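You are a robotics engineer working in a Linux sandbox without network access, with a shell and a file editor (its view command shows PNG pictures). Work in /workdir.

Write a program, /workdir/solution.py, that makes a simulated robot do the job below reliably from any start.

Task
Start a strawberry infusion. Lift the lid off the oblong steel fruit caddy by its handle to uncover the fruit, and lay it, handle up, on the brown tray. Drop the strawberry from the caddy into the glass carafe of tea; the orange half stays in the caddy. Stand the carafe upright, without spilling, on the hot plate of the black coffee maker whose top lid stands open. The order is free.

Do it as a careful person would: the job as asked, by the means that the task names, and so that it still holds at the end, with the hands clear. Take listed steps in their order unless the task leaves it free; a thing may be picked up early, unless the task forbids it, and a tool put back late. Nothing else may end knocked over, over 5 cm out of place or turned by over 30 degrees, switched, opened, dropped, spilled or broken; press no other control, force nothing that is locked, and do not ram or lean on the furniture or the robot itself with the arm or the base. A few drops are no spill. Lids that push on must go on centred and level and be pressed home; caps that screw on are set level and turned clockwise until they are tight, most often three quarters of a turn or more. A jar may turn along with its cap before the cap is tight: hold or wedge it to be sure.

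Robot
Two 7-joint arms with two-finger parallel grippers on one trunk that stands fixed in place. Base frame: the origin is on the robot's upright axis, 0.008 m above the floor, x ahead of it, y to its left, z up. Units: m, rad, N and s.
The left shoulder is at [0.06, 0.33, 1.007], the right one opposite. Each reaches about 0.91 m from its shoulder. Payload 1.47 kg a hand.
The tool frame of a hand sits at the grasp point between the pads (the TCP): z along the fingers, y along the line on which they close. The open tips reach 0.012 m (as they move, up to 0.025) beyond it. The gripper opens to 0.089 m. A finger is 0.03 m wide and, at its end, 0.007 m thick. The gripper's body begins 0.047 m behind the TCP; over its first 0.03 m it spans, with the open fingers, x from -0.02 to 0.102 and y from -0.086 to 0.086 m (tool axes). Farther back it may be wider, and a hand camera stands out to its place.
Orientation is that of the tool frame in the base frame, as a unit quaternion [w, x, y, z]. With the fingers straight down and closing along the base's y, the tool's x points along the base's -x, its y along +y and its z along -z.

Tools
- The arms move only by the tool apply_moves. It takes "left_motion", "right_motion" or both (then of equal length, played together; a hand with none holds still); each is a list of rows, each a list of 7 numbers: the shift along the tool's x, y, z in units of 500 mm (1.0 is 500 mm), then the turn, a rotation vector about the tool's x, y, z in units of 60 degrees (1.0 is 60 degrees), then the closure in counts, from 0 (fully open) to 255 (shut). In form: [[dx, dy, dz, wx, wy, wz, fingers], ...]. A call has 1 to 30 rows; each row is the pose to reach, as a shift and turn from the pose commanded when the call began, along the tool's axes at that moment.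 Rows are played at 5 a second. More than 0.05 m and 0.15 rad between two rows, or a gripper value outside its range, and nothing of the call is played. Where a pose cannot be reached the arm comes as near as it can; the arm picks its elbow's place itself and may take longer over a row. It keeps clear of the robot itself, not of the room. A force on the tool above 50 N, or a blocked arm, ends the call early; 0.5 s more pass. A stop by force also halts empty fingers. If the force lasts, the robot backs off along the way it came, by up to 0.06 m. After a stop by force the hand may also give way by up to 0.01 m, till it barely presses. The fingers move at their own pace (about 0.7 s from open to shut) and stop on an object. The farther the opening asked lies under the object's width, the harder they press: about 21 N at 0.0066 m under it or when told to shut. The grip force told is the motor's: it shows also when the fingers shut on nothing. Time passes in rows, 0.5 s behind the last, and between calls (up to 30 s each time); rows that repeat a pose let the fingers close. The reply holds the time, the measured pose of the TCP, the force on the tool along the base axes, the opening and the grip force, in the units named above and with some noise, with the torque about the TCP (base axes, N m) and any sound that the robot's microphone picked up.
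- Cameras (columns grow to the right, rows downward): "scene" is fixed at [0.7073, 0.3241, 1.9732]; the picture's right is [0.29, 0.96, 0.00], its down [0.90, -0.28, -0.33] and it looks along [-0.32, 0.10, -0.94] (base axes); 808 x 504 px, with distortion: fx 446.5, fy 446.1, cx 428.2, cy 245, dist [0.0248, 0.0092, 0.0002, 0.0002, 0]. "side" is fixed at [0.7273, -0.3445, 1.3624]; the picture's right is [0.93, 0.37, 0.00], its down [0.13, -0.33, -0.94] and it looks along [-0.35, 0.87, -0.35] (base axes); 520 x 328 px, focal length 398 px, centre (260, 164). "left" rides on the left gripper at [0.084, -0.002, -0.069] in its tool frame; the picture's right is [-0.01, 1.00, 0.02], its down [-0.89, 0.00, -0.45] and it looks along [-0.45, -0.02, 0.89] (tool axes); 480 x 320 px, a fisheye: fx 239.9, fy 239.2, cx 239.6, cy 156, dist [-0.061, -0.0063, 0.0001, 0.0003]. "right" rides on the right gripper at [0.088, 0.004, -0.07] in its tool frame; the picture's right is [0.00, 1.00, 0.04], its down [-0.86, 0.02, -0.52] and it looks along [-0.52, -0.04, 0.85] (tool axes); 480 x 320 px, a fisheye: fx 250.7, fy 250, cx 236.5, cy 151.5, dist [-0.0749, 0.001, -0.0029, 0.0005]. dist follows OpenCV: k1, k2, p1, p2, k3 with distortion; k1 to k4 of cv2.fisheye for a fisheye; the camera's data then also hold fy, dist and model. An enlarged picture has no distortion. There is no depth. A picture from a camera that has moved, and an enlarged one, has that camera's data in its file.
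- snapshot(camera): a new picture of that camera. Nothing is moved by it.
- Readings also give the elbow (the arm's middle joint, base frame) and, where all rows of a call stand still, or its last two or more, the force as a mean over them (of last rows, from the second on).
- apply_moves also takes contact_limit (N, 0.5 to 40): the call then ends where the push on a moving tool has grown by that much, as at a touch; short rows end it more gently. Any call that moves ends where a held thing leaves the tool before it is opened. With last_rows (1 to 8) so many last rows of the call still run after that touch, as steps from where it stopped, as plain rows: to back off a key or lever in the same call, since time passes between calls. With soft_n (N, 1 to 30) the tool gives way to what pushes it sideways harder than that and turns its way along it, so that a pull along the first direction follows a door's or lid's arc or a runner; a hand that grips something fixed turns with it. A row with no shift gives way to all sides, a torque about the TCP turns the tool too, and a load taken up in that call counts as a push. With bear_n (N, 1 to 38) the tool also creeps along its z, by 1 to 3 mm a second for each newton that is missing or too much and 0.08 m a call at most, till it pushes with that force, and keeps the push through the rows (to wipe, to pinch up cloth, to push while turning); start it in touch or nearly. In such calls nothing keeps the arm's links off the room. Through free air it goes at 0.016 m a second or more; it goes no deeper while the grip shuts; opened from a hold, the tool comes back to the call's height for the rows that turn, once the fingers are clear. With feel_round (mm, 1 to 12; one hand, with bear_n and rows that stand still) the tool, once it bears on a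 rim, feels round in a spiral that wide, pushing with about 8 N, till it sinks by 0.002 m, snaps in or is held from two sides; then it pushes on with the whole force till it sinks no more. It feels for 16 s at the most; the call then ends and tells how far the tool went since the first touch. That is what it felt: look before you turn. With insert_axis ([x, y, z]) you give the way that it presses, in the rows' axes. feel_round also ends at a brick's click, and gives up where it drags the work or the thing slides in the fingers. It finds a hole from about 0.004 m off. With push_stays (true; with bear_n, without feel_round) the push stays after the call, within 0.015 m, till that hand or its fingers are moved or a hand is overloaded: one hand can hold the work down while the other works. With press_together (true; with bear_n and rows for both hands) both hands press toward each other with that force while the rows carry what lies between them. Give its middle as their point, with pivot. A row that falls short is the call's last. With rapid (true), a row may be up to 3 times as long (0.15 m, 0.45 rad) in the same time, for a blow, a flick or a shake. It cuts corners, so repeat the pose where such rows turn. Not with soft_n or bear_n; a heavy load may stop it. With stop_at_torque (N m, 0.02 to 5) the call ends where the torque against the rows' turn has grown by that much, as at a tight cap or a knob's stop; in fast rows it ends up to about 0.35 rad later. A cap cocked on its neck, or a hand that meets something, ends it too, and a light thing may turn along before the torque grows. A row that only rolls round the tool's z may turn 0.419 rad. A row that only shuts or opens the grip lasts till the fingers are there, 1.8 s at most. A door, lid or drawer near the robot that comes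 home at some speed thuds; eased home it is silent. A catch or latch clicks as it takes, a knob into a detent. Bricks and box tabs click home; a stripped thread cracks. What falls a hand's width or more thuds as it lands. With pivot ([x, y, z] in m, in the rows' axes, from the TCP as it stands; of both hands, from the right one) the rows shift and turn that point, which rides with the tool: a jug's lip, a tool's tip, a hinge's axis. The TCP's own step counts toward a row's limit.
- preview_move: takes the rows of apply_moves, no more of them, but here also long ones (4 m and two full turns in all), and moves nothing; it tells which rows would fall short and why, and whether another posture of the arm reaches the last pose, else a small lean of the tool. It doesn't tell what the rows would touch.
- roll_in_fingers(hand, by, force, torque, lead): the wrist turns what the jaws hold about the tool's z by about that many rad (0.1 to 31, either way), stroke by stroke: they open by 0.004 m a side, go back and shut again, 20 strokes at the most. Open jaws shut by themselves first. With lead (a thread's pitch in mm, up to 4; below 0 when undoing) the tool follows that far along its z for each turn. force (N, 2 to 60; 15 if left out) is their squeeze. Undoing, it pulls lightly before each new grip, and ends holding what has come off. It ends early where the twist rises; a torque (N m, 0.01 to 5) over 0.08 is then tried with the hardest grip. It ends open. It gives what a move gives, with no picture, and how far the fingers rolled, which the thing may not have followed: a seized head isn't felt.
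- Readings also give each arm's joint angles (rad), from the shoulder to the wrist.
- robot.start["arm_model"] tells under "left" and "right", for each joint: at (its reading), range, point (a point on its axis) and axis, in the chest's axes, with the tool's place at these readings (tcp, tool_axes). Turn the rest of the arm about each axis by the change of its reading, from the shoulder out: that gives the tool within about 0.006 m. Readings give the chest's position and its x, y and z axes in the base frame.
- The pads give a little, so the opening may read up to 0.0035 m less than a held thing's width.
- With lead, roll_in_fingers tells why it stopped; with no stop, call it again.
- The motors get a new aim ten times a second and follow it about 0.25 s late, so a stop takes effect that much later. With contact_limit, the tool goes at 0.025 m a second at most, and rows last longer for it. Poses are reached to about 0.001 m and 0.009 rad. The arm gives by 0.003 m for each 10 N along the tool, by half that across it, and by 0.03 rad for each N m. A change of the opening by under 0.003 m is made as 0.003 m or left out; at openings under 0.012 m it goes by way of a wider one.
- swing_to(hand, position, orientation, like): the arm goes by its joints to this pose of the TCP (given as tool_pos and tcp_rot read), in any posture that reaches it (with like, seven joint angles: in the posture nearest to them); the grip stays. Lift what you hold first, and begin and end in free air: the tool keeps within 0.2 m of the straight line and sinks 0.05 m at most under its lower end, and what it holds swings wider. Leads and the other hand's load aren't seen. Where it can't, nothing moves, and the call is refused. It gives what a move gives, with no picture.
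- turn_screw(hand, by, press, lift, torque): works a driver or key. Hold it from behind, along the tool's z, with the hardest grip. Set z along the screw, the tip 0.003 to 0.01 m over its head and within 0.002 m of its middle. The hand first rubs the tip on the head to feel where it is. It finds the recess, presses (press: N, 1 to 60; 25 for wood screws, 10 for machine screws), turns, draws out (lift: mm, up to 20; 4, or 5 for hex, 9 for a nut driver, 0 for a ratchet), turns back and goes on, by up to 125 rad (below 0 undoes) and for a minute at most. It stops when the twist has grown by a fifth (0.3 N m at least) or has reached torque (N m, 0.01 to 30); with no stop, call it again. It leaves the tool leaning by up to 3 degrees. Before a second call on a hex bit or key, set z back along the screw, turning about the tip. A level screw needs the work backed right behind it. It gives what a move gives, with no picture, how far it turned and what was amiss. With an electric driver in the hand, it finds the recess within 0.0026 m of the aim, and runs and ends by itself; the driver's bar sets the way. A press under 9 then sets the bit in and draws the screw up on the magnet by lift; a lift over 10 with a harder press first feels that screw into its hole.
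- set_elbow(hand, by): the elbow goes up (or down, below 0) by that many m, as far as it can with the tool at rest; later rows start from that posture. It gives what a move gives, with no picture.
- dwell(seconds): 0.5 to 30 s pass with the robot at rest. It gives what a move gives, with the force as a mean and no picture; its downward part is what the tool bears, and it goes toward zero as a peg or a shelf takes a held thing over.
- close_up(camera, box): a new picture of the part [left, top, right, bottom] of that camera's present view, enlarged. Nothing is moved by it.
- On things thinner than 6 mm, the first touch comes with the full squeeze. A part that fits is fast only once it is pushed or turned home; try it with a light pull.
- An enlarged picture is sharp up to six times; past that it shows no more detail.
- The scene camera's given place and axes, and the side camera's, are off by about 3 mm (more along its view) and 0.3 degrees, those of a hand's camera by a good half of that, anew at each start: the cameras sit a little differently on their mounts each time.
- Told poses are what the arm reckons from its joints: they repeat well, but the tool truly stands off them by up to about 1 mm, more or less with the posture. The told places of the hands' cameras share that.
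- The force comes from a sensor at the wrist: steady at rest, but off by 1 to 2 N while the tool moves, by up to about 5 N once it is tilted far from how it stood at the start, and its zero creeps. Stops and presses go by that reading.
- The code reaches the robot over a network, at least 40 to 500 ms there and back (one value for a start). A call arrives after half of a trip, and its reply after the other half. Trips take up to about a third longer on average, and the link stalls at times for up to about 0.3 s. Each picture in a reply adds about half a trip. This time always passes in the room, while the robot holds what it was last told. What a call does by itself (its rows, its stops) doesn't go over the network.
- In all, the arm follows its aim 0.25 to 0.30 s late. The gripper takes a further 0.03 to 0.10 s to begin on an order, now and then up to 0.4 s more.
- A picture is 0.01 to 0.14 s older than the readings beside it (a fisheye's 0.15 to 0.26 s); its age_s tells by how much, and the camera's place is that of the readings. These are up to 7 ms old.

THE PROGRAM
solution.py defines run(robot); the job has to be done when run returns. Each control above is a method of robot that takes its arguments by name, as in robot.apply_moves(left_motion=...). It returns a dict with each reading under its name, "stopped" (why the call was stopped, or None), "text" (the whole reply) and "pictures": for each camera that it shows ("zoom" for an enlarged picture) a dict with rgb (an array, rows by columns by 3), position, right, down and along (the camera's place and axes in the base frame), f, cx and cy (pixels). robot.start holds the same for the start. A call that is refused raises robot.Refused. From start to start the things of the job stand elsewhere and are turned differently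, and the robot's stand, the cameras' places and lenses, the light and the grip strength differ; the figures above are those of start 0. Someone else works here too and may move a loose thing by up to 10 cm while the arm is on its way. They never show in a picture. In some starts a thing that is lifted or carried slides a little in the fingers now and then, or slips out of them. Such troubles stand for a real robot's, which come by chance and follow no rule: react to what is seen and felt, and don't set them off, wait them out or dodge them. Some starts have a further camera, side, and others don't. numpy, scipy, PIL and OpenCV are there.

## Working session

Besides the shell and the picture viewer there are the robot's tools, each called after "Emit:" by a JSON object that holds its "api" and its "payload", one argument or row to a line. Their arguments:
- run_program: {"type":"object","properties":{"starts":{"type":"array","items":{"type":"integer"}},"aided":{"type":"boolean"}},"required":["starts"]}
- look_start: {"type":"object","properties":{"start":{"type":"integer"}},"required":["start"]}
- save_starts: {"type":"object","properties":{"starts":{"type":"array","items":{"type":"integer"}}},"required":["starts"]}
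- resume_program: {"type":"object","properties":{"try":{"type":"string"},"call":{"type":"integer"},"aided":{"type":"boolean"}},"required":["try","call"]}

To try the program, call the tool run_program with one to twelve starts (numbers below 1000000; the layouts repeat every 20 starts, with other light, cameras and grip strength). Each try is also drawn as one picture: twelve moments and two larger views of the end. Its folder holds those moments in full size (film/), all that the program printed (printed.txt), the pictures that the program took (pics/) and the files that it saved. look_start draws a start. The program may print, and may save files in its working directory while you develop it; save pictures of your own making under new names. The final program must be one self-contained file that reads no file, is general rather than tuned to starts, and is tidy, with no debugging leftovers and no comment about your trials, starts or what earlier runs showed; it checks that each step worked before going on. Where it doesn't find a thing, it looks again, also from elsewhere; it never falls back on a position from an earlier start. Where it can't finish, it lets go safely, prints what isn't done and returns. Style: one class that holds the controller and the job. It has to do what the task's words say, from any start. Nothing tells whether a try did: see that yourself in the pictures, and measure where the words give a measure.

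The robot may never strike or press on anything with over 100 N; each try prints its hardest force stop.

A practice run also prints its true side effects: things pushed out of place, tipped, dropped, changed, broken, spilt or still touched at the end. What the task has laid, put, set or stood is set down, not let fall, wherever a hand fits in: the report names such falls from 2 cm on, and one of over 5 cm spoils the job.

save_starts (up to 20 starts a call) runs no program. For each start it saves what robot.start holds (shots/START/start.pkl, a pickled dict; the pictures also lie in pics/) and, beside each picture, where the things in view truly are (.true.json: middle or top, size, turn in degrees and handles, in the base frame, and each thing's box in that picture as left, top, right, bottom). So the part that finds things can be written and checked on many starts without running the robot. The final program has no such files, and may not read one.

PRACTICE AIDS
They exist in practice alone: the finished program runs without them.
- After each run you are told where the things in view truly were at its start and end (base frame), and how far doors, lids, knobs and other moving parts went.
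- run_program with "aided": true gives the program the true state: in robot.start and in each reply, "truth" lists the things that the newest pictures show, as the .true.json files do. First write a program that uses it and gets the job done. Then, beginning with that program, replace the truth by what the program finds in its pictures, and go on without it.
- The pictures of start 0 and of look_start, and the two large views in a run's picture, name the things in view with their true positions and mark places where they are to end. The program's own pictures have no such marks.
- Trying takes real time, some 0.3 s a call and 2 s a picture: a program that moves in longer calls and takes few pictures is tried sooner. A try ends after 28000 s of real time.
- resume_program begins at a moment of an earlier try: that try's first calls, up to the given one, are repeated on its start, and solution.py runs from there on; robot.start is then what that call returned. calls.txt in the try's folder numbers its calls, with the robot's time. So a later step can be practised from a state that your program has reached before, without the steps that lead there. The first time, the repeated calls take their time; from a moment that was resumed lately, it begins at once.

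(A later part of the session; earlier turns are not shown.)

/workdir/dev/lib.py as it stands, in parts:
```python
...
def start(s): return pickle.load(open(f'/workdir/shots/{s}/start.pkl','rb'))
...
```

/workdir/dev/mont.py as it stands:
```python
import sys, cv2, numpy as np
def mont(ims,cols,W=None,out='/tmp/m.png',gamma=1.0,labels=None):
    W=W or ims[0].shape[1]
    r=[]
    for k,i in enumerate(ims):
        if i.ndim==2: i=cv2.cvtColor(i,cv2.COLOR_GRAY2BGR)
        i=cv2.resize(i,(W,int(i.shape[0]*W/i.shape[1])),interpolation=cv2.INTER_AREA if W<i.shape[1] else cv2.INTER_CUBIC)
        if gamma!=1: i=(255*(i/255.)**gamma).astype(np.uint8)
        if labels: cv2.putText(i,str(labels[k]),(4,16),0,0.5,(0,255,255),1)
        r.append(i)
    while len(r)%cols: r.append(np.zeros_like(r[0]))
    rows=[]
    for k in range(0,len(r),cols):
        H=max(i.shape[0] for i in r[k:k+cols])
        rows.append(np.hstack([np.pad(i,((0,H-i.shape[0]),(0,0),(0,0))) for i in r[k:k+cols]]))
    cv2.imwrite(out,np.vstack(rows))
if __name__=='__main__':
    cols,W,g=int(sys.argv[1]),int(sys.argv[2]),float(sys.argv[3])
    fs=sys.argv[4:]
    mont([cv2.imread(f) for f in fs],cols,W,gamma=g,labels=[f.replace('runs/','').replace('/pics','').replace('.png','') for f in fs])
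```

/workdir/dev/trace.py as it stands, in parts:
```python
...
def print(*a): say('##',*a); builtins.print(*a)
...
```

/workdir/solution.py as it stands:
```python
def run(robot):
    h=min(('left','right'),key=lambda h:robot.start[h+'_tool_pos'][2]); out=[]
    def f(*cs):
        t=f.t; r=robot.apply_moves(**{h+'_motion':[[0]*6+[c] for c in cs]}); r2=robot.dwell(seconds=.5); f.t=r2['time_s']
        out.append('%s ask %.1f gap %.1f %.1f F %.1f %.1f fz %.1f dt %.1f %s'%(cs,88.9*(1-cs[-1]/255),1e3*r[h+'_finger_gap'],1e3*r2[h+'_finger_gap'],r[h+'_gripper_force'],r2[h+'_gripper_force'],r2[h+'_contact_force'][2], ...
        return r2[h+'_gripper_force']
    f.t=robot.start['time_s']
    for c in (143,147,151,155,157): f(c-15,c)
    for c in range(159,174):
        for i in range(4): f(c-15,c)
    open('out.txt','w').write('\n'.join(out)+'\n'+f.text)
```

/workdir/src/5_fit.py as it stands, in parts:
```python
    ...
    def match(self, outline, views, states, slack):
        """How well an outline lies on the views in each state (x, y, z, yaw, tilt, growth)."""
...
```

```bash
cd /workdir; cut -c1-330 runs/020*/out.txt | head -68
```

```text
(128, 143) ask 39.0 gap 38.4 38.4 F 0.1 0.2 fz -0.2 dt 1.3 
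(132, 147) ask 37.7 gap 37.8 37.8 F 0.0 0.1 fz -0.2 dt 1.5 
(136, 151) ask 36.3 gap 36.5 36.5 F 0.0 0.1 fz -0.2 dt 1.4 
(140, 155) ask 34.9 gap 34.9 34.9 F 0.6 0.5 fz 0.0 dt 1.4 
(142, 157) ask 34.2 gap 34.6 33.9 F 0.8 0.2 fz 0.5 dt 1.2 
(144, 159) ask 33.5 gap 33.6 33.3 F 0.7 0.6 fz 0.1 dt 1.5 
(144, 159) ask 33.5 gap 33.3 33.3 F 0.3 0.4 fz 0.2 dt 1.6 
(144, 159) ask 33.5 gap 33.6 33.6 F 0.9 0.2 fz -0.1 dt 1.6 
(144, 159) ask 33.5 gap 33.6 33.6 F 0.2 0.1 fz 0.2 dt 1.5 
(145, 160) ask 33.1 gap 33.6 33.6 F 0.1 0.3 fz 0.1 dt 1.4 
(145, 160) ask 33.1 gap 33.6 33.6 F 0.1 0.3 fz 0.2 dt 1.3 
(145, 160) ask 33.1 gap 33.6 33.6 F 0.0 0.1 fz -0.1 dt 1.6 
(145, 160) ask 33.1 gap 33.6 33.6 F 0.0 0.1 fz 0.0 dt 1.6 
(146, 161) ask 32.8 gap 32.6 32.6 F 1.4 0.9 fz 0.3 dt 1.6 
(146, 161) ask 32.8 gap 33.3 33.3 F 0.6 0.2 fz 0.3 dt 1.5 
(146, 161) ask 32.8 gap 33.3 33.3 F 0.8 0.2 fz 0.2 dt 1.6 
(146, 161) ask 32.8 gap 33.3 33.3 F 0.1 0.1 fz 0.0 dt 1.6 
(147, 162) ask 32.4 gap 32.6 32.6 F 0.7 0.7 fz 0.2 dt 1.6 
(147, 162) ask 32.4 gap 32.6 32.6 F 0.7 0.3 fz 0.1 dt 1.4 
(147, 162) ask 32.4 gap 33.3 33.3 F 0.9 0.7 fz 0.0 dt 1.5 
(147, 162) ask 32.4 gap 32.6 32.6 F 1.2 0.5 fz 0.3 dt 1.2 
(148, 163) ask 32.1 gap 32.3 32.3 F 1.8 1.9 fz 0.2 dt 1.6 
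(148, 163) ask 32.1 gap 32.6 32.6 F 1.4 1.1 fz 0.2 dt 1.6 
(148, 163) ask 32.1 gap 32.6 32.6 F 0.9 0.4 fz 0.2 dt 1.6 
(148, 163) ask 32.1 gap 32.3 32.3 F 1.0 1.2 fz 0.4 dt 1.6 
(149, 164) ask 31.7 gap 32.3 32.3 F 2.1 2.3 fz 0.4 dt 1.3 
(149, 164) ask 31.7 gap 33.9 31.4 F 0.0 0.0 fz -0.4 dt 2.1 stopped in row 2 (right hand): the held thing left the tool; the commanded pose is now the measured one
(149, 164) ask 31.7 gap 32.0 32.0 F 0.1 0.0 fz -0.1 dt 1.6 
(149, 164) ask 31.7 gap 32.0 32.0 F 0.0 0.1 fz -0.3 dt 1.3 
(150, 165) ask 31.4 gap 31.4 31.4 F 0.1 0.0 fz -0.4 dt 1.5 
(150, 165) ask 31.4 gap 31.4 31.4 F 0.2 0.0 fz -0.3 dt 1.6 
(150, 165) ask 31.4 gap 31.4 31.4 F 0.0 0.2 fz -0.4 dt 1.6 
(150, 165) ask 31.4 gap 31.4 31.4 F 0.1 0.0 fz -0.2 dt 1.4 
(151, 166) ask 31.0 gap 31.4 31.4 F 0.0 0.1 fz -0.3 dt 1.4 
(151, 166) ask 31.0 gap 31.4 31.4 F 0.1 0.1 fz -0.5 dt 1.5 
(151, 166) ask 31.0 gap 31.4 31.4 F 0.0 0.1 fz -0.3 dt 1.6 
(151, 166) ask 31.0 gap 31.4 31.4 F 0.0 0.1 fz -0.5 dt 1.6 
(152, 167) ask 30.7 gap 30.4 30.4 F 0.2 0.1 fz -0.4 dt 1.8 
(152, 167) ask 30.7 gap 30.4 30.4 F 0.0 0.0 fz -0.6 dt 1.3 
(152, 167) ask 30.7 gap 30.4 30.4 F 0.1 0.0 fz -0.4 dt 1.6 
(152, 167) ask 30.7 gap 30.4 30.4 F 0.0 0.0 fz -0.6 dt 1.6 
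(153, 168) ask 30.3 gap 30.4 30.4 F 0.0 0.0 fz -0.4 dt 1.6 
(153, 168) ask 30.3 gap 30.4 30.4 F 0.1 0.1 fz -0.6 dt 1.6 
(153, 168) ask 30.3 gap 30.4 30.4 F 0.2 0.0 fz -0.4 dt 1.5 
(153, 168) ask 30.3 gap 30.4 30.4 F 0.0 0.1 fz -0.4 dt 1.6 
(154, 169) ask 30.0 gap 30.4 30.4 F 0.2 0.0 fz -0.4 dt 1.6 
(154, 169) ask 30.0 gap 30.4 30.4 F 0.0 0.1 fz -0.4 dt 1.5 
(154, 169) ask 30.0 gap 30.4 30.4 F 0.1 0.1 fz -0.6 dt 1.6 
(154, 169) ask 30.0 gap 30.4 30.4 F 0.0 0.0 fz -0.7 dt 1.3 
(155, 170) ask 29.6 gap 29.4 29.4 F 0.9 1.1 fz -0.6 dt 1.5 
(155, 170) ask 29.6 gap 30.1 30.1 F 0.7 0.8 fz -0.5 dt 1.6 
(155, 170) ask 29.6 gap 30.1 30.1 F 0.5 0.5 fz -0.4 dt 1.7 
(155, 170) ask 29.6 gap 29.4 29.4 F 1.1 1.4 fz -0.5 dt 1.5 
(156, 171) ask 29.3 gap 30.1 30.1 F 0.7 0.1 fz -0.6 dt 1.6 
(156, 171) ask 29.3 gap 29.4 29.4 F 1.9 1.8 fz -0.5 dt 1.6 
(156, 171) ask 29.3 gap 29.4 29.4 F 1.2 0.9 fz -0.6 dt 1.4 
(156, 171) ask 29.3 gap 30.1 30.1 F 0.3 0.6 fz -0.3 dt 1.7 
(157, 172) ask 28.9 gap 29.4 29.4 F 1.1 1.4 fz -0.4 dt 1.6 
(157, 172) ask 28.9 gap 29.1 29.1 F 1.7 1.8 fz -0.4 dt 1.4 
(157, 172) ask 28.9 gap 29.4 29.4 F 1.1 0.9 fz -0.2 dt 1.5 
(157, 172) ask 28.9 gap 29.1 29.1 F 1.4 2.1 fz -0.3 dt 1.6 
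(158, 173) ask 28.6 gap 29.1 29.1 F 2.5 2.6 fz -0.4 dt 1.6 
(158, 173) ask 28.6 gap 28.5 28.5 F 0.0 0.1 fz -0.1 dt 2.0 stopped in row 2 (right hand): the held thing left the tool; the commanded pose is now the measured one
(158, 173) ask 28.6 gap 28.5 28.5 F 0.0 0.0 fz 0.0 dt 1.6 
(158, 173) ask 28.6 gap 28.5 28.5 F 0.1 0.0 fz -0.1 dt 1.4 
time_s: 362.6
left_tool_pos: [0.2104, 0.5896, 1.2571]
left_tcp_rot: [0.0, 0.867, 0.499, 0.0]
```

```bash
cd /workdir; cat > dev/e7.py <<'E'
def run(robot):
    h=min(('left','right'),key=lambda h:robot.start[h+'_tool_pos'][2]); out=[]
    def B(r):
        for t in r.get('truth') or []:
            if t['name']=='strawberry':
                b=str([round(1e3*x) for x in t['centre']+t['size']]+[t['yaw'],t['tilt']]); o,B.last=B.last,b; return b*(b!=o)
        return ''
    B.last=''
    def f(c):
        r0=robot.apply_moves(**{h+'_motion':[[0]*6+[c-12]]})
        r=robot.apply_moves(**{h+'_motion':[[0]*6+[c]]}); r2=robot.dwell(seconds=1)
        out.append('%.1f: %.1f %.1f %.1f F %.1f %.1f fz %.1f dt %.1f %s %s'%(88.9*(1-c/255),1e3*r0[h+'_finger_gap'],1e3*r[h+'_finger_gap'],1e3*r2[h+'_finger_gap'],r[h+'_gripper_force'],r2[h+'_gripper_force'],r2[h+'_contact_force'][2],r['time_s']-r0['time_s'],('S0' if r0['stopped'] else '')+('S1' if r['stopped'] else ''),B(r2)))
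        return r2[h+'_gripper_force']
    robot.close_up(camera=h,box=[150,140,330,260])
    for c in (151,155,157,159,160): f(c)
    for c in range(161,171):
        if max(f(c) for i in range(3))>5: break
    robot.close_up(camera=h,box=[150,140,330,260])
    open('out.txt','w').write('\n'.join(out)+'\n')
E
cp dev/e7.py solution.py
```

```text
(no output)
```

Emit:
{"api": "resume_program", "payload": {
  "try": "019_start27",
  "call": 111,
  "aided": true
}}

```text
start 27: the program ran to its end; ended at 335 s after 107 calls; force stops 0; side effects: strawberry broken; picture: runs/021_start27/film.png
truly, at the start (base frame, m): pan lid middle [0.604, -0.122, 0.977], turned -9.0 degrees; serving tray middle [0.914, -0.195, 0.869], turned 88.0 degrees; coffee carafe middle [0.672, 0.191, 0.927], turned -25.0 degrees; front coffee maker hot plate top [0.886, 0.205, 0.894], turned -100.0 degrees
truly, at the end (base frame, m): pan lid middle [0.89, -0.199, 0.887], turned -2.0 degrees; serving tray middle [0.914, -0.195, 0.869], turned 88.0 degrees; strawberry middle [0.605, -0.044, 0.879], turned -1.0 degrees; coffee carafe middle [0.672, 0.191, 0.927], turned -25.0 degrees; front coffee maker hot plate top [0.886, 0.205, 0.894], turned -100.0 degrees; food pan middle [0.601, -0.126, 0.91], turned -9.0 degrees; orange half middle [0.588, -0.205, 0.881], turned -9.0 degrees; front coffee maker switch middle [0.8, 0.221, 0.874], turned to -0.0 degrees (shut 0.0, open 44.0); front coffee maker middle [0.936, 0.196, 1.004], turned -100.0 degrees; microwave counter left sliding door middle [0.519, -0.229, 0.497], slid to 0.0 (shut 0.0, open 0.354)
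truly, parts that move: front coffee maker switch turns from 0 (shut) to 44 (open) degrees: -0 at the start, -0 to -0 on the way, -0 at the end; microwave counter left sliding door slides from 0 (shut) to 354 (open) mm: 0 at the start, 0 to 0 on the way, 0 at the end
```

```bash
cd /workdir; cat runs/021*/out.txt; ls runs/021*/pics | tail; python3 dev/mont.py 2 600 0.8 $(ls runs/021*/pics/*zoom*.png | tail -2)
```

```text
36.3: 40.3 36.5 36.5 F 0.2 0.0 fz 0.0 dt 1.1  [606, -45, 879, 39, 34, 29, -9.0, 0]
34.9: 39.7 34.9 34.9 F 0.2 0.6 fz 0.4 dt 1.1  [606, -44, 879, 39, 34, 29, -9.0, 1]
34.2: 38.7 34.6 34.6 F 1.1 1.1 fz 0.6 dt 1.0  [606, -44, 879, 39, 34, 29, -9.0, 0]
33.5: 38.1 33.3 33.3 F 0.1 0.2 fz -0.5 dt 1.3  [605, -44, 879, 39, 34, 29, -5.0, 9]
33.1: 37.1 33.3 33.3 F 0.8 0.4 fz -0.1 dt 0.9  [605, -44, 879, 39, 34, 29, -3.0, 3]
32.8: 37.1 33.6 33.6 F 0.4 0.4 fz -0.3 dt 1.2  [605, -44, 879, 39, 34, 29, -2.0, 0]
32.8: 37.1 32.6 32.6 F 1.2 0.9 fz -0.1 dt 1.2  [605, -44, 879, 39, 34, 29, -1.0, 0]
32.8: 36.8 32.6 32.6 F 0.6 0.6 fz -0.3 dt 1.5  
32.4: 36.8 33.3 33.3 F 0.2 0.0 fz -0.3 dt 1.1  
32.4: 37.1 32.6 32.6 F 1.6 0.7 fz -0.1 dt 1.4  
32.4: 36.5 32.6 32.6 F 1.4 0.5 fz -0.3 dt 1.1  
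32.1: 35.5 32.3 32.3 F 1.8 1.2 fz -0.1 dt 1.6  
32.1: 36.5 31.7 31.7 F 0.1 0.3 fz -0.2 dt 1.7 S1 
32.1: 36.8 31.7 31.7 F 0.0 0.1 fz -0.3 dt 1.1  
31.7: 35.5 31.7 31.7 F 0.1 0.0 fz -0.2 dt 1.2  
31.7: 35.5 31.7 31.7 F 0.1 0.0 fz -0.3 dt 1.2  
31.7: 35.5 31.7 31.7 F 0.1 0.0 fz -0.3 dt 0.9  
31.4: 35.5 31.7 31.7 F 0.0 0.0 fz -0.2 dt 1.1  
31.4: 35.5 31.7 31.7 F 0.0 0.0 fz -0.1 dt 1.2  
31.4: 35.5 31.7 31.7 F 0.1 0.0 fz -0.2 dt 1.1  
31.0: 34.9 30.7 30.7 F 0.6 0.3 fz -0.2 dt 1.5  
31.0: 34.9 30.7 30.7 F 0.3 0.3 fz -0.2 dt 0.9  
31.0: 34.9 30.7 30.7 F 0.1 0.1 fz -0.2 dt 1.5  
30.7: 34.9 30.7 30.7 F 0.0 0.1 fz -0.2 dt 0.9  
30.7: 34.9 30.7 30.7 F 0.1 0.0 fz -0.3 dt 1.1  
30.7: 34.9 30.7 30.7 F 0.0 0.0 fz -0.3 dt 1.1  
30.3: 33.9 30.4 30.4 F 0.9 0.7 fz -0.1 dt 1.0  
30.3: 34.6 30.7 30.7 F 0.6 0.6 fz -0.1 dt 1.2  
30.3: 34.6 30.7 30.7 F 0.9 0.6 fz -0.3 dt 0.9  
30.0: 33.6 30.4 30.4 F 1.3 1.4 fz -0.2 dt 1.6  
30.0: 33.9 30.4 30.4 F 0.4 0.8 fz -0.3 dt 1.2  
30.0: 34.6 30.1 30.1 F 1.3 1.5 fz -0.2 dt 1.1  
29.6: 33.9 29.1 29.1 F 0.0 0.1 fz -0.3 dt 1.8 S1 [605, -44, 879, 39, 34, 29, -1.0, 1]
29.6: 33.3 29.1 29.1 F 0.1 0.0 fz -0.3 dt 1.6  
29.6: 33.3 29.1 29.1 F 0.1 0.0 fz -0.5 dt 1.6  
141_zoom.json
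141_zoom.png
258_zoom.json
258_zoom.png
```

View /tmp/m.png

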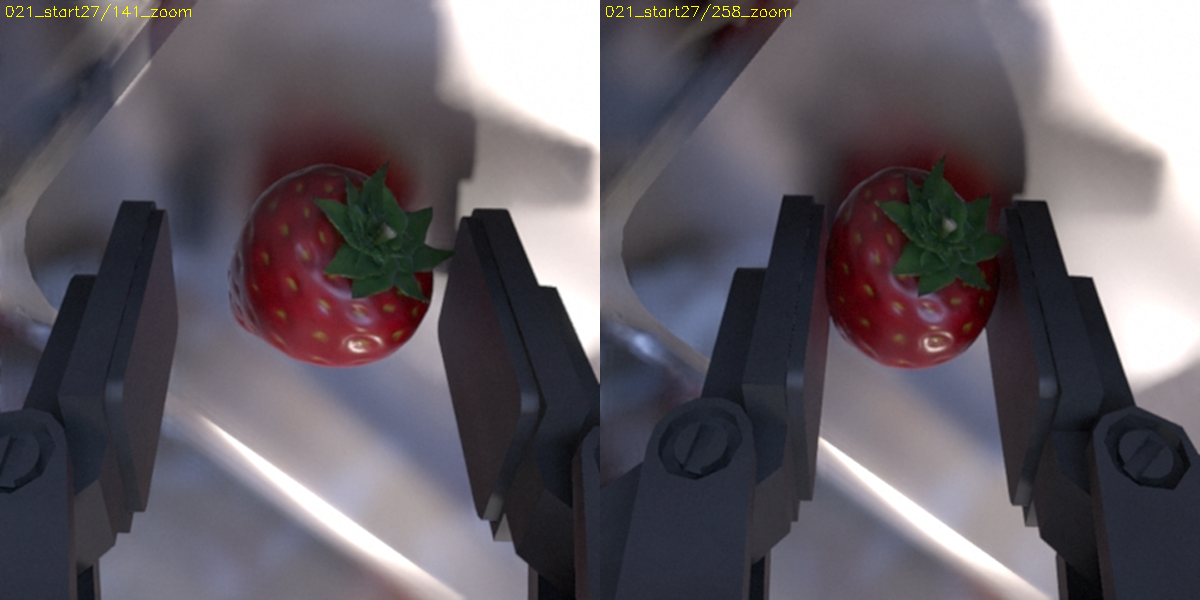

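```bash
cd /workdir; python3 - <<'E'
import glob,re
for f in sorted(glob.glob('runs/01[1-7]*/trace.txt')):
    L=open(f).read().split('\n'); out=[]; on=False; h=''
    for l in L:
        m=re.match(r'\s+\.\S+ apply (\w) (\d+) .*gap (\S+) (\S+)',l)
        if m and m[2]=='2' and .036<float(m[3])<.045 and not on: on=True; h=m[1]; out.append('['+h)
        if on and m and (float(m[3])<.036) and m[2] in '12': out.append('%s%.1f/%s'%('' if m[2]=='2' else '+',1e3*float(m[3]),m[4]))
        if on and 'held thing' in l: out.append('S')
        if on and l.startswith('carry from straw') and not any(o.startswith('tcp') for o in out[-9:]): out.append('tcp'+re.sub(' +',' ',re.search(r'\[.*?\]',l)[0]) if 'tcp' in l else 'tcp')
        if on and l.startswith('release'): on=False; out.append('end '+' '.join(l.split()[3:6:2]))
    print(f[5:16].replace('start',''),' '.join(out)[:260])
E
grep -n "width" dev/src_017/6_job.py; grep -l -i "broken" runs/*/printed.txt | head
```

```text
016_33 [l 35.6/0.2 S 32.8/0.6 32.4/0.7 31.6/4.3 tcp[ 0.7 -3.6 31.6] +31.6/3.6 +31.6/3.5 +31.6/4.1 end 0.0316 3.7 [l +13.6/21.1 end 0.0136 21.0 [l
016_34 [l 35.6/0.0 34.0/1.1 31.6/17.3 tcp[ 0.3 -6.6 35.1] +32.4/0.8 S +30.8/6.4 +30.8/6.9 +30.8/7.2 +30.8/6.9 end 0.0308 6.9 [l +13.6/28.0 end 0.0136 28.0 [l
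017_27 [r 35.2/0.0 33.6/0.0 32.6/0.8 31.7/4.4 tcp[ 2.3 -8.1 35.4] +31.7/3.5 +31.7/3.9 +31.7/3.7 S +26.9/0.0 +23.7/0.0 +20.8/0.0 end 0.0208 0.0 [l +13.4/27.8 end 0.0134 28.2 [l +13.4/27.8 end 0.0131 28.2 [l +13.4/27.6 end 0.0134 28.1 [l
017_31 [r 35.9/0.2 34.0/0.5 32.9/1.6 30.4/21.9 tcp[ 3.3 -8.1 39.1] +30.8/1.7 S +30.4/0.0 +28.3/4.3 +27.9/4.6 +27.9/3.7 end 0.0279 3.9 [l +13.7/28.3 end 0.0137 27.8 [l +13.7/28.0 end 0.0137 27.8 [l
017_38 [r 35.3/0.0 33.9/0.0 32.9/1.6 32.5/2.3 31.5/5.6 tcp[-2.8 0.3 33.7] +31.5/6.0 +31.5/5.9 +31.5/5.9 end 0.0315 6.2 [l +13.6/22.4 end 0.0 17.4 [l +13.6/21.9 end 0.0136 22.0 [l +13.6/21.8 end 0.0136 21.7 [l +13.6/22.3 end 0.0136 21.5 [l +13.6/21.5 end 0.014 22.4 [l
017_40 [l 35.3/0.0 33.3/0.0 31.9/0.1 S 30.8/1.1 30.0/2.5 29.7/5.2 tcp[-1.3 -5. 34.9] +29.7/4.7 +29.7/4.9 +29.7/5.1 end 0.0297 5.1 [l +13.7/27.0 end 0.0137 27.1 [l
017_42 [r 35.5/0.5 34.8/1.9 33.2/3.0 32.5/5.5 tcp[ 8.5 -2.6 34. ] +32.5/5.5 +32.5/5.0 +32.5/5.6 end 0.0325 5.3 [l +13.6/27.9 end 0.0136 28.0 [l
017_44 [l 35.1/0.0 34.0/0.0 32.3/0.5 31.2/2.6 30.8/4.1 tcp[-0.7 -5.5 34.4] +30.8/4.1 +30.8/4.3 +30.8/4.0 end 0.0308 4.0 [l +13.6/27.5 end 0.0136 27.9 [l +13.6/28.0 end 0.0136 28.1 [l
017_45 [l 35.7/0.1 33.6/0.5 32.9/1.5 31.8/4.1 tcp[ 1.8 -3.1 32. ] +31.8/3.6 +31.8/3.6 +31.8/4.0 end 0.0318 3.5 [l
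017_46 [l 35.2/0.0 33.5/0.5 32.8/1.9 32.4/3.4 tcp[-1.5 0.2 31.2] +32.4/3.8 +32.4/3.3 +32.4/3.1 end 0.032 3.1 [l +13.6/27.9 end 0.0136 27.9 [l +13.6/27.4 end 0.0136 28.6 [l
342:        for width in np.arange(2 * self.BERRY[0], 0.021, -0.0017):
344:            self.set_fingers(hand, width + 0.0052, width)
```

```bash
cd /workdir
cat > dev/e7.py <<'E'
import numpy as np
def run(robot):
    h=min(('left','right'),key=lambda h:robot.start[h+'_tool_pos'][2]); out=[]
    def mv(rows):
        r=robot.apply_moves(**{h+'_motion':rows}); return r
    def f(c,mode):
        mv([[0]*6+[c-18]])
        if mode=='move': rows=[[.002*(-1)**i,0,0,0,0,0,c] for i in range(1)]+[[0]*6+[c]]
        elif mode=='ramp': rows=[[0]*6+[c-9],[0]*6+[c]]
        else: rows=[[0]*6+[c]]
        r=mv(rows); r2=robot.dwell(seconds=.5)
        return r[h+'_gripper_force'],r2[h+'_gripper_force'],1e3*r2[h+'_finger_gap'],bool(r['stopped'])
    c0=160
    for mode,under,n in (('plain',7,14),('plain',5,10),('move',4,10),('plain',4,10)):
        out.append('\n%s %d: '%(mode,under))
        for i in range(n):
            a,b,g,s=f(c0+under,mode); out.append('%.1f/%.1f%s '%(a,b,'S'*s))
            if s or a>8 or b<.25:
                c0+=3
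                while f(c0,'plain')[1]<.4 and c0<215: c0+=2
                out.append('DENT c0=%d '%c0)
            if c0>210: break
    open('out.txt','w').write(''.join(out)+'\n')
E
cp dev/e7.py solution.py
```

```text
(no output)
```

Emit:
{"api": "resume_program", "payload": {
  "try": "019_start27",
  "call": 111
}}

```text
start 27: the program ran to its end; ended at 353 s after 141 calls; force stops 0; side effects: strawberry broken; strawberry is still touched; picture: runs/022_start27/film.png
truly, at the start (base frame, m): pan lid middle [0.604, -0.122, 0.977], turned -9.0 degrees; serving tray middle [0.914, -0.195, 0.869], turned 88.0 degrees; coffee carafe middle [0.672, 0.191, 0.927], turned -25.0 degrees; front coffee maker hot plate top [0.886, 0.205, 0.894], turned -100.0 degrees
truly, at the end (base frame, m): pan lid middle [0.89, -0.199, 0.887], turned -2.0 degrees; serving tray middle [0.914, -0.195, 0.869], turned 88.0 degrees; strawberry middle [0.606, -0.044, 0.879], turned -1.0 degrees; coffee carafe middle [0.672, 0.191, 0.927], turned -25.0 degrees; front coffee maker hot plate top [0.886, 0.205, 0.894], turned -100.0 degrees; food pan middle [0.601, -0.126, 0.91], turned -9.0 degrees; orange half middle [0.588, -0.205, 0.881], turned -9.0 degrees; front coffee maker switch middle [0.8, 0.221, 0.874], turned to -0.0 degrees (shut 0.0, open 44.0); front coffee maker middle [0.936, 0.196, 1.004], turned -100.0 degrees; microwave counter left sliding door middle [0.519, -0.229, 0.497], slid to 0.0 (shut 0.0, open 0.354)
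truly, parts that move: front coffee maker switch turns from 0 (shut) to 44 (open) degrees: -0 at the start, -0 to -0 on the way, -0 at the end; microwave counter left sliding door slides from 0 (shut) to 354 (open) mm: 0 at the start, 0 to 0 on the way, 0 at the end
```

```bash
cd /workdir; cat runs/022*/out.txt
```

```text
plain 7: 3.1/3.2 2.9/3.2 3.6/3.2 2.6/2.1 3.1/2.7 2.6/3.0 2.1/2.5 2.9/3.0 2.7/2.4 2.3/2.4 3.1/2.5 3.3/2.1 2.9/2.5 2.5/2.9 
plain 5: 3.7/3.8 1.7/2.5 2.3/2.6 0.4/0.9S DENT c0=165 2.3/2.6 2.3/2.7 2.3/2.4 2.7/2.7 2.4/2.4 2.4/2.8 
move 4: 19.7/0.9 DENT c0=168 3.8/4.1 1.6/2.3 2.1/2.0 2.4/2.2 3.5/3.9 2.1/2.5 2.3/2.6 2.7/2.8 3.6/3.6 
plain 4: 2.0/1.9 2.3/2.2 2.3/2.4 3.7/4.2 2.0/1.6 2.8/2.3 2.0/2.4 3.5/4.1 2.2/2.1 2.9/2.5 
```

```bash
cd /workdir; cat > dev/e7.py <<'E'
import numpy as np
def run(robot):
    h=min(('left','right'),key=lambda h:robot.start[h+'_tool_pos'][2]); out=[]; rg=np.random.default_rng(1)
    def mv(rows): return robot.apply_moves(**{h+'_motion':rows})
    at=np.zeros(6); c=170
    for i in range(70):
        to=rg.uniform(-1,1,6)*[.006,.005,.003,0,0,.17]-[0,0,.002,0,0,0]; d=(to-at).tolist(); at=to
        mv([[0]*6+[117],d+[117],d+[117]])
        r=mv([[0]*6+[c]]); a,s=r[h+'_gripper_force'],bool(r['stopped'])
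        out.append('%.1f/%.1f%s '%(1e3*r[h+'_finger_gap'],a,'S'*s))
        if s or a>9: c+=7; out.append('DENT ')
    open('out.txt','w').write(''.join(out)+'\n')
E
cp dev/e7.py solution.py; grep -n -B1 -A1 "gap 0.0384" runs/019_start34/trace.txt | cut -c1-60;  sed -n 100,118p runs/019_start34/calls.txt | tr '\n' ';'
```

```text
89-  .144.1 apply l 1 [0.448 0.494 0.904] F [-0.1, 0.1, 0.1]
90:  .146.7 apply l 2 [0.448 0.494 0.904] F [-0.1, 0.1, 0.1]
91-  .148.1 apply l 2 [0.448 0.494 0.904] F [-0.2, 0.1, 0.2]
100 151.8 s apply_moves;101 153.1 s apply_moves;102 153.9 s apply_moves;103 154.7 s apply_moves;104 155.6 s apply_moves;105 158.4 s apply_moves;106 160.2 s apply_moves;107 161.5 s apply_moves;108 162.9 s apply_moves;109 163.8 s apply_moves;110 165.2 s apply_moves;111 166.4 s apply_moves;112 169.0 s apply_moves;113 170.9 s swing_to;114 172.1 s apply_moves;115 173.2 s dwell;116 173.2 s close_up;117 174.9 s swing_to;118 175.9 s dwell;
```

Emit:
{"api": "resume_program", "payload": {
  "try": "019_start27",
  "call": 111
}}

```text
start 27: the program crashed; ended at 194 s after 7 calls; force stops 0; side effects: strawberry is still touched; picture: runs/023_start27/film.png
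truly, at the start (base frame, m): pan lid middle [0.604, -0.122, 0.977], turned -9.0 degrees; serving tray middle [0.914, -0.195, 0.869], turned 88.0 degrees; coffee carafe middle [0.672, 0.191, 0.927], turned -25.0 degrees; front coffee maker hot plate top [0.886, 0.205, 0.894], turned -100.0 degrees
truly, at the end (base frame, m): pan lid middle [0.89, -0.199, 0.887], turned -2.0 degrees; serving tray middle [0.914, -0.195, 0.869], turned 88.0 degrees; strawberry middle [0.606, -0.045, 0.879], turned -7.0 degrees; coffee carafe middle [0.672, 0.191, 0.927], turned -25.0 degrees; front coffee maker hot plate top [0.886, 0.205, 0.894], turned -100.0 degrees; food pan middle [0.601, -0.126, 0.91], turned -9.0 degrees; orange half middle [0.588, -0.205, 0.881], turned -9.0 degrees; front coffee maker switch middle [0.8, 0.221, 0.874], turned to -0.0 degrees (shut 0.0, open 44.0); front coffee maker middle [0.936, 0.196, 1.004], turned -100.0 degrees; microwave counter left sliding door middle [0.519, -0.229, 0.497], slid to 0.0 (shut 0.0, open 0.354)
truly, parts that move: front coffee maker switch turns from 0 (shut) to 44 (open) degrees: -0 at the start, -0 to -0 on the way, -0 at the end; microwave counter left sliding door slides from 0 (shut) to 354 (open) mm: 0 at the start, 0 to 0 on the way, 0 at the end
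Traceback (most recent call last):
  File "solution.py", line 8, in run
    mv([[0]*6+[117],d+[117],d+[117]])
    ~~^^^^^^^^^^^^^^^^^^^^^^^^^^^^^^^
  File "solution.py", line 4, in mv
    def mv(rows): return robot.apply_moves(**{h+'_motion':rows})
                         ~~~~~~~~~~~~~~~~~^^^^^^^^^^^^^^^^^^^^^^
Refused: row 2 steps farther than a row can; nothing moved
```

```bash
cd /workdir; cat runs/023*/out.txt
```

```text
cat: 'runs/023*/out.txt': No such file or directory
```

```bash
cd /workdir; sed -i 's/\[0\]\*6+\[117\],d+\[117\]/[0]*6+[117],[x\/3 for x in d]+[117],[2*x\/3 for x in d]+[117]/' dev/e7.py; cp dev/e7.py solution.py
```

```text
(no output)
```

Emit:
{"api": "resume_program", "payload": {
  "try": "019_start27",
  "call": 111
}}

```text
start 27: the program ran to its end; ended at 403 s after 140 calls; force stops 0; side effects: strawberry broken; strawberry is still touched; picture: runs/024_start27/film.png
truly, at the start (base frame, m): pan lid middle [0.604, -0.122, 0.977], turned -9.0 degrees; serving tray middle [0.914, -0.195, 0.869], turned 88.0 degrees; coffee carafe middle [0.672, 0.191, 0.927], turned -25.0 degrees; front coffee maker hot plate top [0.886, 0.205, 0.894], turned -100.0 degrees
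truly, at the end (base frame, m): pan lid middle [0.89, -0.199, 0.887], turned -2.0 degrees; serving tray middle [0.914, -0.195, 0.869], turned 88.0 degrees; strawberry middle [0.596, -0.051, 0.879], turned 18.0 degrees; coffee carafe middle [0.672, 0.191, 0.927], turned -25.0 degrees; front coffee maker hot plate top [0.886, 0.205, 0.894], turned -100.0 degrees; food pan middle [0.6, -0.126, 0.91], turned -9.0 degrees; orange half middle [0.588, -0.205, 0.881], turned -9.0 degrees; front coffee maker switch middle [0.8, 0.221, 0.874], turned to -0.0 degrees (shut 0.0, open 44.0); front coffee maker middle [0.936, 0.196, 1.004], turned -100.0 degrees; microwave counter left sliding door middle [0.519, -0.229, 0.497], slid to 0.0 (shut 0.0, open 0.354)
truly, parts that move: front coffee maker switch turns from 0 (shut) to 44 (open) degrees: -0 at the start, -0 to -0 on the way, -0 at the end; microwave counter left sliding door slides from 0 (shut) to 354 (open) mm: 0 at the start, 0 to 0 on the way, 0 at the end
```

```bash
cd /workdir; cat runs/024*/out.txt
```

```text
31.7/5.0 31.7/5.2 31.7/5.5 31.7/5.0 31.7/4.4 31.7/4.8 31.4/5.9 31.7/4.5 31.7/4.8 31.7/4.0 31.7/5.4 31.4/5.8 31.7/3.6 31.4/5.3 31.7/3.8 31.7/5.0 31.7/5.8 31.4/5.3 31.7/2.9 31.7/5.0 31.7/3.7 31.7/4.9 30.7/5.1 31.4/5.6 31.7/4.1 31.4/4.6 31.4/3.0 28.8/0.0 30.4/2.2 30.4/2.6 30.1/4.0 30.4/1.9 30.4/2.2 29.4/0.0S DENT 28.2/4.1 28.5/2.4 28.2/2.1 28.5/4.1 28.2/1.5 28.5/3.1 28.5/3.3 28.5/3.1 28.5/2.7 28.5/2.4 28.5/2.5 28.5/3.2 28.5/3.1 28.5/2.3 28.5/2.9 28.5/2.7 28.2/2.0 28.2/2.6 25.0/19.2 DENT 25.3/10.7 DENT 24.0/4.0 24.3/4.0 24.0/3.4 24.0/3.7 24.0/4.1 24.0/4.9 24.0/2.9 24.0/3.8 24.3/3.4 24.0/5.0 24.3/4.3 24.0/5.4 24.3/4.0 23.7/4.6 24.0/4.3 24.0/5.9 
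```

```bash
cd /workdir
cat > dev/e7.py <<'E'
import numpy as np
def run(robot):
    h=min(('left','right'),key=lambda h:robot.start[h+'_tool_pos'][2]); out=[]; rg=np.random.default_rng(1)
    def mv(rows): return robot.apply_moves(**{h+'_motion':rows})
    try:
        c=171
        for i in range(110):
            t=mv([[0]*6+[c-48]])['time_s']
            r=mv([[.002*(k%2),0,0,0,0,0,c-round(9.4*k)] for k in (4,3,2,1,0)]); a,s=r[h+'_gripper_force'],bool(r['stopped'])
            out.append('%.1f%s '%(a,'S'*s)+('(%.1fs) '%(r['time_s']-t) if i<4 else ''))
            if s or a>9 or a<1.5:
                r2=robot.dwell(seconds=1); b=r2[h+'_gripper_force']; out.append('[%.1f -> %.1f/%.1f] '%(1e3*r[h+'_finger_gap'],1e3*r2[h+'_finger_gap'],b))
                if b<2.5: c+=4; out.append('DENT ')
        for i in range(3):
            t=mv([[0]*6+[c-48]])['time_s']
            r=robot.roll_in_fingers(hand=h,by=-.1*(-1)**i,force=4,lead=-1)
            out.append('\n%.1fs '%(r['time_s']-t)+' | '.join(l for l in r['text'].split('\n') if not any(k in l for k in('left_','joint','elbow','chest','torque:'))))
    finally: open('out.txt','w').write(''.join(out)+'\n')
E
cp dev/e7.py solution.py
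```

```text
(no output)
```

Emit:
{"api": "resume_program", "payload": {
  "try": "019_start27",
  "call": 111
}}

```text
start 27: the program ran to its end; ended at 535 s after 228 calls; force stops 0; side effects: strawberry broken; strawberry is still touched; picture: runs/025_start27/film.png
truly, at the start (base frame, m): pan lid middle [0.604, -0.122, 0.977], turned -9.0 degrees; serving tray middle [0.914, -0.195, 0.869], turned 88.0 degrees; coffee carafe middle [0.672, 0.191, 0.927], turned -25.0 degrees; front coffee maker hot plate top [0.886, 0.205, 0.894], turned -100.0 degrees
truly, at the end (base frame, m): pan lid middle [0.89, -0.199, 0.887], turned -2.0 degrees; serving tray middle [0.914, -0.195, 0.869], turned 88.0 degrees; strawberry middle [0.598, -0.048, 0.879], turned 2.0 degrees; coffee carafe middle [0.672, 0.191, 0.927], turned -25.0 degrees; front coffee maker hot plate top [0.886, 0.205, 0.894], turned -100.0 degrees; food pan middle [0.601, -0.126, 0.91], turned -9.0 degrees; orange half middle [0.588, -0.205, 0.881], turned -9.0 degrees; front coffee maker switch middle [0.8, 0.221, 0.874], turned to -0.0 degrees (shut 0.0, open 44.0); front coffee maker middle [0.936, 0.196, 1.004], turned -100.0 degrees
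truly, parts that move: front coffee maker switch turns from 0 (shut) to 44 (open) degrees: -0 at the start, -0 to -0 on the way, -0 at the end; microwave counter left sliding door slides from 0 (shut) to 354 (open) mm: 0 at the start, 0 to 0 on the way, 0 at the end
```

```bash
cd /workdir; cat runs/025*/out.txt
```

```text
8.7 (1.8s) 3.9 (2.4s) 7.3 (1.8s) 4.9 (1.8s) 4.5 5.1 4.3 5.4 5.1 4.9 5.9 5.0 10.2 [30.4 -> 30.7/4.2] 3.9 4.5 3.7 4.7 3.9 4.3 3.8 4.4 4.7 4.0 4.3 4.5 4.5 4.2 4.3 4.9 4.7 3.5 4.4 4.3 4.0 4.0 4.3 4.6 4.5 4.3 10.0 [30.4 -> 30.7/4.1] 3.8 4.3 4.9 4.0 4.3 4.3 4.0 4.6 4.6 3.8 3.9 3.5 5.0 4.0 3.8 4.2 3.8 4.0 4.1 3.8 4.5 3.8 4.5 4.8 4.3 4.4 3.7 3.9 3.8 3.9 3.7 3.9 4.5 4.6 4.9 4.9 5.1 4.2 4.2 4.4 4.3 4.0 5.1 3.7 4.5 4.1 4.2 5.3 4.6 3.7 5.7 4.7 5.0 4.0 4.3 5.0 4.7 4.3 4.2 4.0 4.7 3.7 4.3 4.3 4.8 4.8 4.9 4.3 3.8 4.3 
4.9s time_s: 522.8 | right_tool_pos: [0.6076, -0.0512, 0.8966] | right_tcp_rot: [-0.071, 0.949, 0.303, 0.056] | right_contact_force: [-0.6, 0.2, -0.1] | right_mean force: [-0.65, -0.15, -0.11] | right_finger_gap: 0.0237 | right_gripper_force: 0.1 | fingers rolled: -0.105 | strokes: 1
4.8s time_s: 528.8 | right_tool_pos: [0.6075, -0.051, 0.8991] | right_tcp_rot: [-0.074, 0.963, 0.254, 0.051] | right_contact_force: [-0.4, -0.2, 0.2] | right_mean force: [-0.57, -0.09, 0.02] | right_finger_gap: 0.024 | right_gripper_force: 0.0 | fingers rolled: 0.105 | strokes: 1
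4.9s time_s: 534.9 | right_tool_pos: [0.6082, -0.0495, 0.9067] | right_tcp_rot: [-0.07, 0.949, 0.303, 0.051] | right_contact_force: [-0.6, 0.0, -0.2] | right_mean force: [-0.73, 0.2, 0.25] | right_finger_gap: 0.0192 | right_gripper_force: 0.0 | fingers rolled: -0.105 | strokes: 1
```

```bash
cd /workdir
cat > dev/e7.py <<'E'
import numpy as np
def run(robot):
    h=min(('left','right'),key=lambda h:robot.start[h+'_tool_pos'][2]); out=[]; rg=np.random.default_rng(1)
    def mv(rows): return robot.apply_moves(**{h+'_motion':rows})
    try:
        c=170; at=np.zeros(6)
        for i in range(80):
            to=rg.uniform(-1,1,6)*[.006,.005,.003,0,0,.12]-[0,0,.002,0,0,0]; d=(to-at).tolist(); at=to
            mv([[0]*6+[122],[x/2 for x in d]+[122],d+[122],d+[122]])
            r=mv([[.001*(k%2),0,0,0,0,0,c-round(9.4*k)] for k in (4,3,2,1,0)]); a,s=r[h+'_gripper_force'],bool(r['stopped'])
            out.append(('%.1f/'%(1e3*r[h+'_finger_gap']) if i<6 or i%8==0 else '')+'%.1f%s '%(a,'S'*s))
            if s or a>6.5 or a<1.5:
                r2=robot.dwell(seconds=1); b=r2[h+'_gripper_force']; out.append('[%.1f -> %.1f/%.1f] '%(1e3*r[h+'_finger_gap'],1e3*r2[h+'_finger_gap'],b))
                if b<2: c+=4; out.append('DENT ')
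    finally: open('out.txt','w').write(''.join(out)+'\n')
E
cp dev/e7.py solution.py
```

```text
(no output)
```

Emit:
{"api": "resume_program", "payload": {
  "try": "019_start27",
  "call": 111
}}

```text
start 27: the program ran to its end; ended at 596 s after 213 calls; force stops 0; side effects: strawberry broken; strawberry is still touched; picture: runs/026_start27/film.png
truly, at the start (base frame, m): pan lid middle [0.604, -0.122, 0.977], turned -9.0 degrees; serving tray middle [0.914, -0.195, 0.869], turned 88.0 degrees; coffee carafe middle [0.672, 0.191, 0.927], turned -25.0 degrees; front coffee maker hot plate top [0.886, 0.205, 0.894], turned -100.0 degrees
truly, at the end (base frame, m): pan lid middle [0.89, -0.199, 0.887], turned -2.0 degrees; serving tray middle [0.914, -0.195, 0.869], turned 88.0 degrees; strawberry middle [0.592, -0.062, 0.873], turned 32.0 degrees; coffee carafe middle [0.672, 0.191, 0.927], turned -25.0 degrees; front coffee maker hot plate top [0.886, 0.205, 0.894], turned -100.0 degrees; food pan middle [0.601, -0.126, 0.91], turned -9.0 degrees; orange half middle [0.588, -0.205, 0.881], turned -9.0 degrees; front coffee maker switch middle [0.8, 0.221, 0.874], turned to -0.0 degrees (shut 0.0, open 44.0); front coffee maker middle [0.936, 0.196, 1.004], turned -100.0 degrees; microwave counter left sliding door middle [0.519, -0.229, 0.497], slid to 0.0 (shut 0.0, open 0.354)
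truly, parts that move: front coffee maker switch turns from 0 (shut) to 44 (open) degrees: -0 at the start, -0 to -0 on the way, -0 at the end; microwave counter left sliding door slides from 0 (shut) to 354 (open) mm: 0 at the start, 0 to 0 on the way, 0 at the end
```

```bash
cd /workdir; cat runs/026*/out.txt
```

```text
31.7/3.7 31.4/4.8 31.7/4.1 31.4/4.5 31.4/4.6 31.4/4.4 4.8 4.6 31.4/3.1 6.0 3.5 5.5 4.3 5.1 4.4 4.3 31.4/4.3 3.4 4.2 4.4 4.2 4.4 9.0 [30.7 -> 30.1/0.0] DENT 0.6 [28.2 -> 28.2/0.7] DENT 27.5/1.7 0.1S [26.9 -> 27.2/0.1] DENT 23.1 [24.3 -> 25.6/0.2] DENT 0.4 [25.0 -> 25.0/0.7] DENT 3.5 4.9 11.9 [24.0 -> 24.0/3.9] 2.8 22.1/23.2 [22.1 -> 23.0/0.6] DENT 11.6 [25.0 -> 25.0/11.7] 10.9 [25.0 -> 25.0/11.4] 11.2 [25.0 -> 25.0/11.6] 9.3 [24.3 -> 24.3/9.6] 11.5 [25.0 -> 25.0/11.1] 10.1 [24.3 -> 24.3/10.2] 11.1 [24.3 -> 25.0/8.9] 24.3/9.5 [24.3 -> 24.3/9.7] 9.4 [25.0 -> 25.0/9.4] 9.4 [24.3 -> 24.3/9.4] 10.1 [25.0 -> 25.0/9.7] 10.0 [24.0 -> 24.0/10.2] 10.0 [24.3 -> 24.3/9.9] 9.9 [24.3 -> 24.3/9.5] 8.0 [25.0 -> 25.0/8.4] 25.0/10.3 [25.0 -> 25.0/10.6] 7.5 [24.0 -> 24.0/7.7] 8.2 [24.0 -> 24.0/8.6] 8.6 [24.0 -> 24.0/8.8] 8.2 [24.0 -> 24.0/8.5] 9.3 [24.3 -> 24.3/9.9] 9.5 [24.3 -> 24.3/9.3] 9.9 [25.0 -> 25.0/9.8] 24.0/10.2 [24.0 -> 24.0/9.5] 9.2 [24.0 -> 24.0/8.5] 6.1 10.1 [24.3 -> 24.3/9.5] 9.3 [24.0 -> 24.0/8.9] 10.0 [24.3 -> 24.3/9.6] 9.5 [24.3 -> 24.3/9.6] 8.4 [24.3 -> 24.3/8.7] 24.3/9.6 [24.3 -> 24.3/9.1] 9.1 [24.3 -> 24.3/9.2] 10.1 [24.0 -> 24.0/9.9] 9.8 [24.0 -> 24.0/10.2] 9.4 [24.3 -> 24.3/9.3] 9.7 [24.3 -> 24.3/10.1] 8.6 [24.0 -> 24.0/8.1] 8.7 [24.0 -> 24.0/8.7] 24.3/9.2 [24.3 -> 24.3/8.4] 9.0 [24.0 -> 24.0/9.6] 8.9 [24.3 -> 24.3/8.8] 8.3 [24.0 -> 24.0/8.3] 8.6 [24.0 -> 24.0/8.2] 9.7 [24.3 -> 24.3/9.4] 7.5 [24.3 -> 24.3/7.9] 7.7 [24.0 -> 24.0/7.7] 
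```

```bash
cd /workdir
cat > dev/e7.py <<'E'
import numpy as np
def run(robot):
    h=min(('left','right'),key=lambda h:robot.start[h+'_tool_pos'][2]); out=[]; rg=np.random.default_rng(1)
    def mv(rows): return robot.apply_moves(**{h+'_motion':rows})
    try:
        c=170
        for i in range(70):
            mv([[0]*6+[c-27]]*3)
            for k in (2,1,0):
                r=mv([[0]*6+[c-9*k]]*2); a,s=r[h+'_gripper_force'],bool(r['stopped'])
                if k and (s or a>2.5): out.append('(k%d %.1f%s) '%(k,a,'S'*s))
            out.append(('%.1f/'%(1e3*r[h+'_finger_gap']) if i<3 or i%8==0 else '')+'%.1f%s '%(a,'S'*s))
    finally: open('out.txt','w').write(''.join(out)+'\n')
E
cp dev/e7.py solution.py
```

```text
(no output)
```

Emit:
{"api": "resume_program", "payload": {
  "try": "019_start27",
  "call": 111
}}

```text
start 27: the program ran to its end; ended at 546 s after 280 calls; force stops 0; side effects: strawberry broken; strawberry is still touched; picture: runs/027_start27/film.png
truly, at the start (base frame, m): pan lid middle [0.604, -0.122, 0.977], turned -9.0 degrees; serving tray middle [0.914, -0.195, 0.869], turned 88.0 degrees; coffee carafe middle [0.672, 0.191, 0.927], turned -25.0 degrees; front coffee maker hot plate top [0.886, 0.205, 0.894], turned -100.0 degrees
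truly, at the end (base frame, m): pan lid middle [0.89, -0.199, 0.887], turned -2.0 degrees; serving tray middle [0.914, -0.195, 0.869], turned 88.0 degrees; strawberry middle [0.605, -0.045, 0.879], turned -1.0 degrees; coffee carafe middle [0.672, 0.191, 0.927], turned -25.0 degrees; front coffee maker hot plate top [0.886, 0.205, 0.894], turned -100.0 degrees; food pan middle [0.601, -0.126, 0.91], turned -9.0 degrees; orange half middle [0.588, -0.205, 0.881], turned -9.0 degrees; front coffee maker switch middle [0.8, 0.221, 0.874], turned to -0.0 degrees (shut 0.0, open 44.0); front coffee maker middle [0.936, 0.196, 1.004], turned -100.0 degrees; microwave counter left sliding door middle [0.519, -0.229, 0.497], slid to 0.0 (shut 0.0, open 0.354)
truly, parts that move: front coffee maker switch turns from 0 (shut) to 44 (open) degrees: -0 at the start, -0 to -0 on the way, -0 at the end; microwave counter left sliding door slides from 0 (shut) to 354 (open) mm: 0 at the start, 0 to 0 on the way, 0 at the end
```

```bash
cd /workdir; cat runs/027*/out.txt
```

```text
30.7/3.4 31.4/3.7 29.4/0.0S 0.4 0.1 0.0 1.1 0.4 30.1/0.0 0.4 0.5 0.1 0.9 0.7 0.5 0.3 30.1/0.2 0.0 0.2 0.6 0.6 0.8 0.1 0.1 29.4/1.6 0.5 0.6 0.8 0.2 1.1 0.8 0.9 30.1/0.7 0.1 0.1 0.6 1.0 0.2 0.2 0.2 30.1/0.1 0.5 0.5 0.2 0.4 0.1 0.1 1.2 29.4/1.1 0.2 0.1 0.1 0.1 0.9 0.9 0.3 30.1/0.8 0.1 0.1 0.9 0.4 0.5 0.3 0.1 29.4/1.0 0.3 0.4 0.7 0.8 0.1 
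```

```bash
cd /workdir
grep -n -B1 "gap 0.0384" runs/019_start46/trace.txt | cut -c1-60;  sed -n 84,100p runs/019_start46/calls.txt | tr '\n' ';'
cat > dev/e7.py <<'E'
import numpy as np
def run(robot):
    h=min(('left','right'),key=lambda h:robot.start[h+'_tool_pos'][2]); out=[]; rg=np.random.default_rng(1)
    def mv(rows): return robot.apply_moves(**{h+'_motion':rows})
    try:
        c=171
        for i,o in enumerate(np.tile(np.arange(120,19,-4),3).tolist()):
            mv([[0]*6+[o]])
            r=mv([[.002*(-1)**i,0,0,0,0,0,c]]); r2=robot.dwell(seconds=1); b=r2[h+'_gripper_force']
            out.append(('\n' if o==120 else '')+'%.0f/%.0f>%.0f%s '%(1e3*r[h+'_finger_gap'],r[h+'_gripper_force'],b,'S'*bool(r['stopped'])))
            if b<2: c+=7; out.append('DENT ')
    finally: open('out.txt','w').write(''.join(out)+'\n')
E
cp dev/e7.py solution.py
```

```text
95-  .166.9 apply l 1 [0.414 0.425 0.887] F [-0.4, 0.3, -0.2
96:  .169.8 apply l 2 [0.414 0.424 0.887] F [-0.2, -0.1, -0.
84 141.3 s dwell;85 141.6 s snapshot;86 143.0 s dwell;87 148.8 s apply_moves;88 150.1 s dwell;89 155.6 s apply_moves;90 156.9 s dwell;91 158.3 s apply_moves;92 159.6 s dwell;93 160.9 s apply_moves;94 162.2 s dwell;95 163.5 s apply_moves;96 164.8 s dwell;97 165.8 s apply_moves;98 166.9 s apply_moves;99 168.2 s dwell;100 169.8 s apply_moves;
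```

```bash
cd /workdir; cp dev/e7.py solution.py
```

```text
(no output)
```

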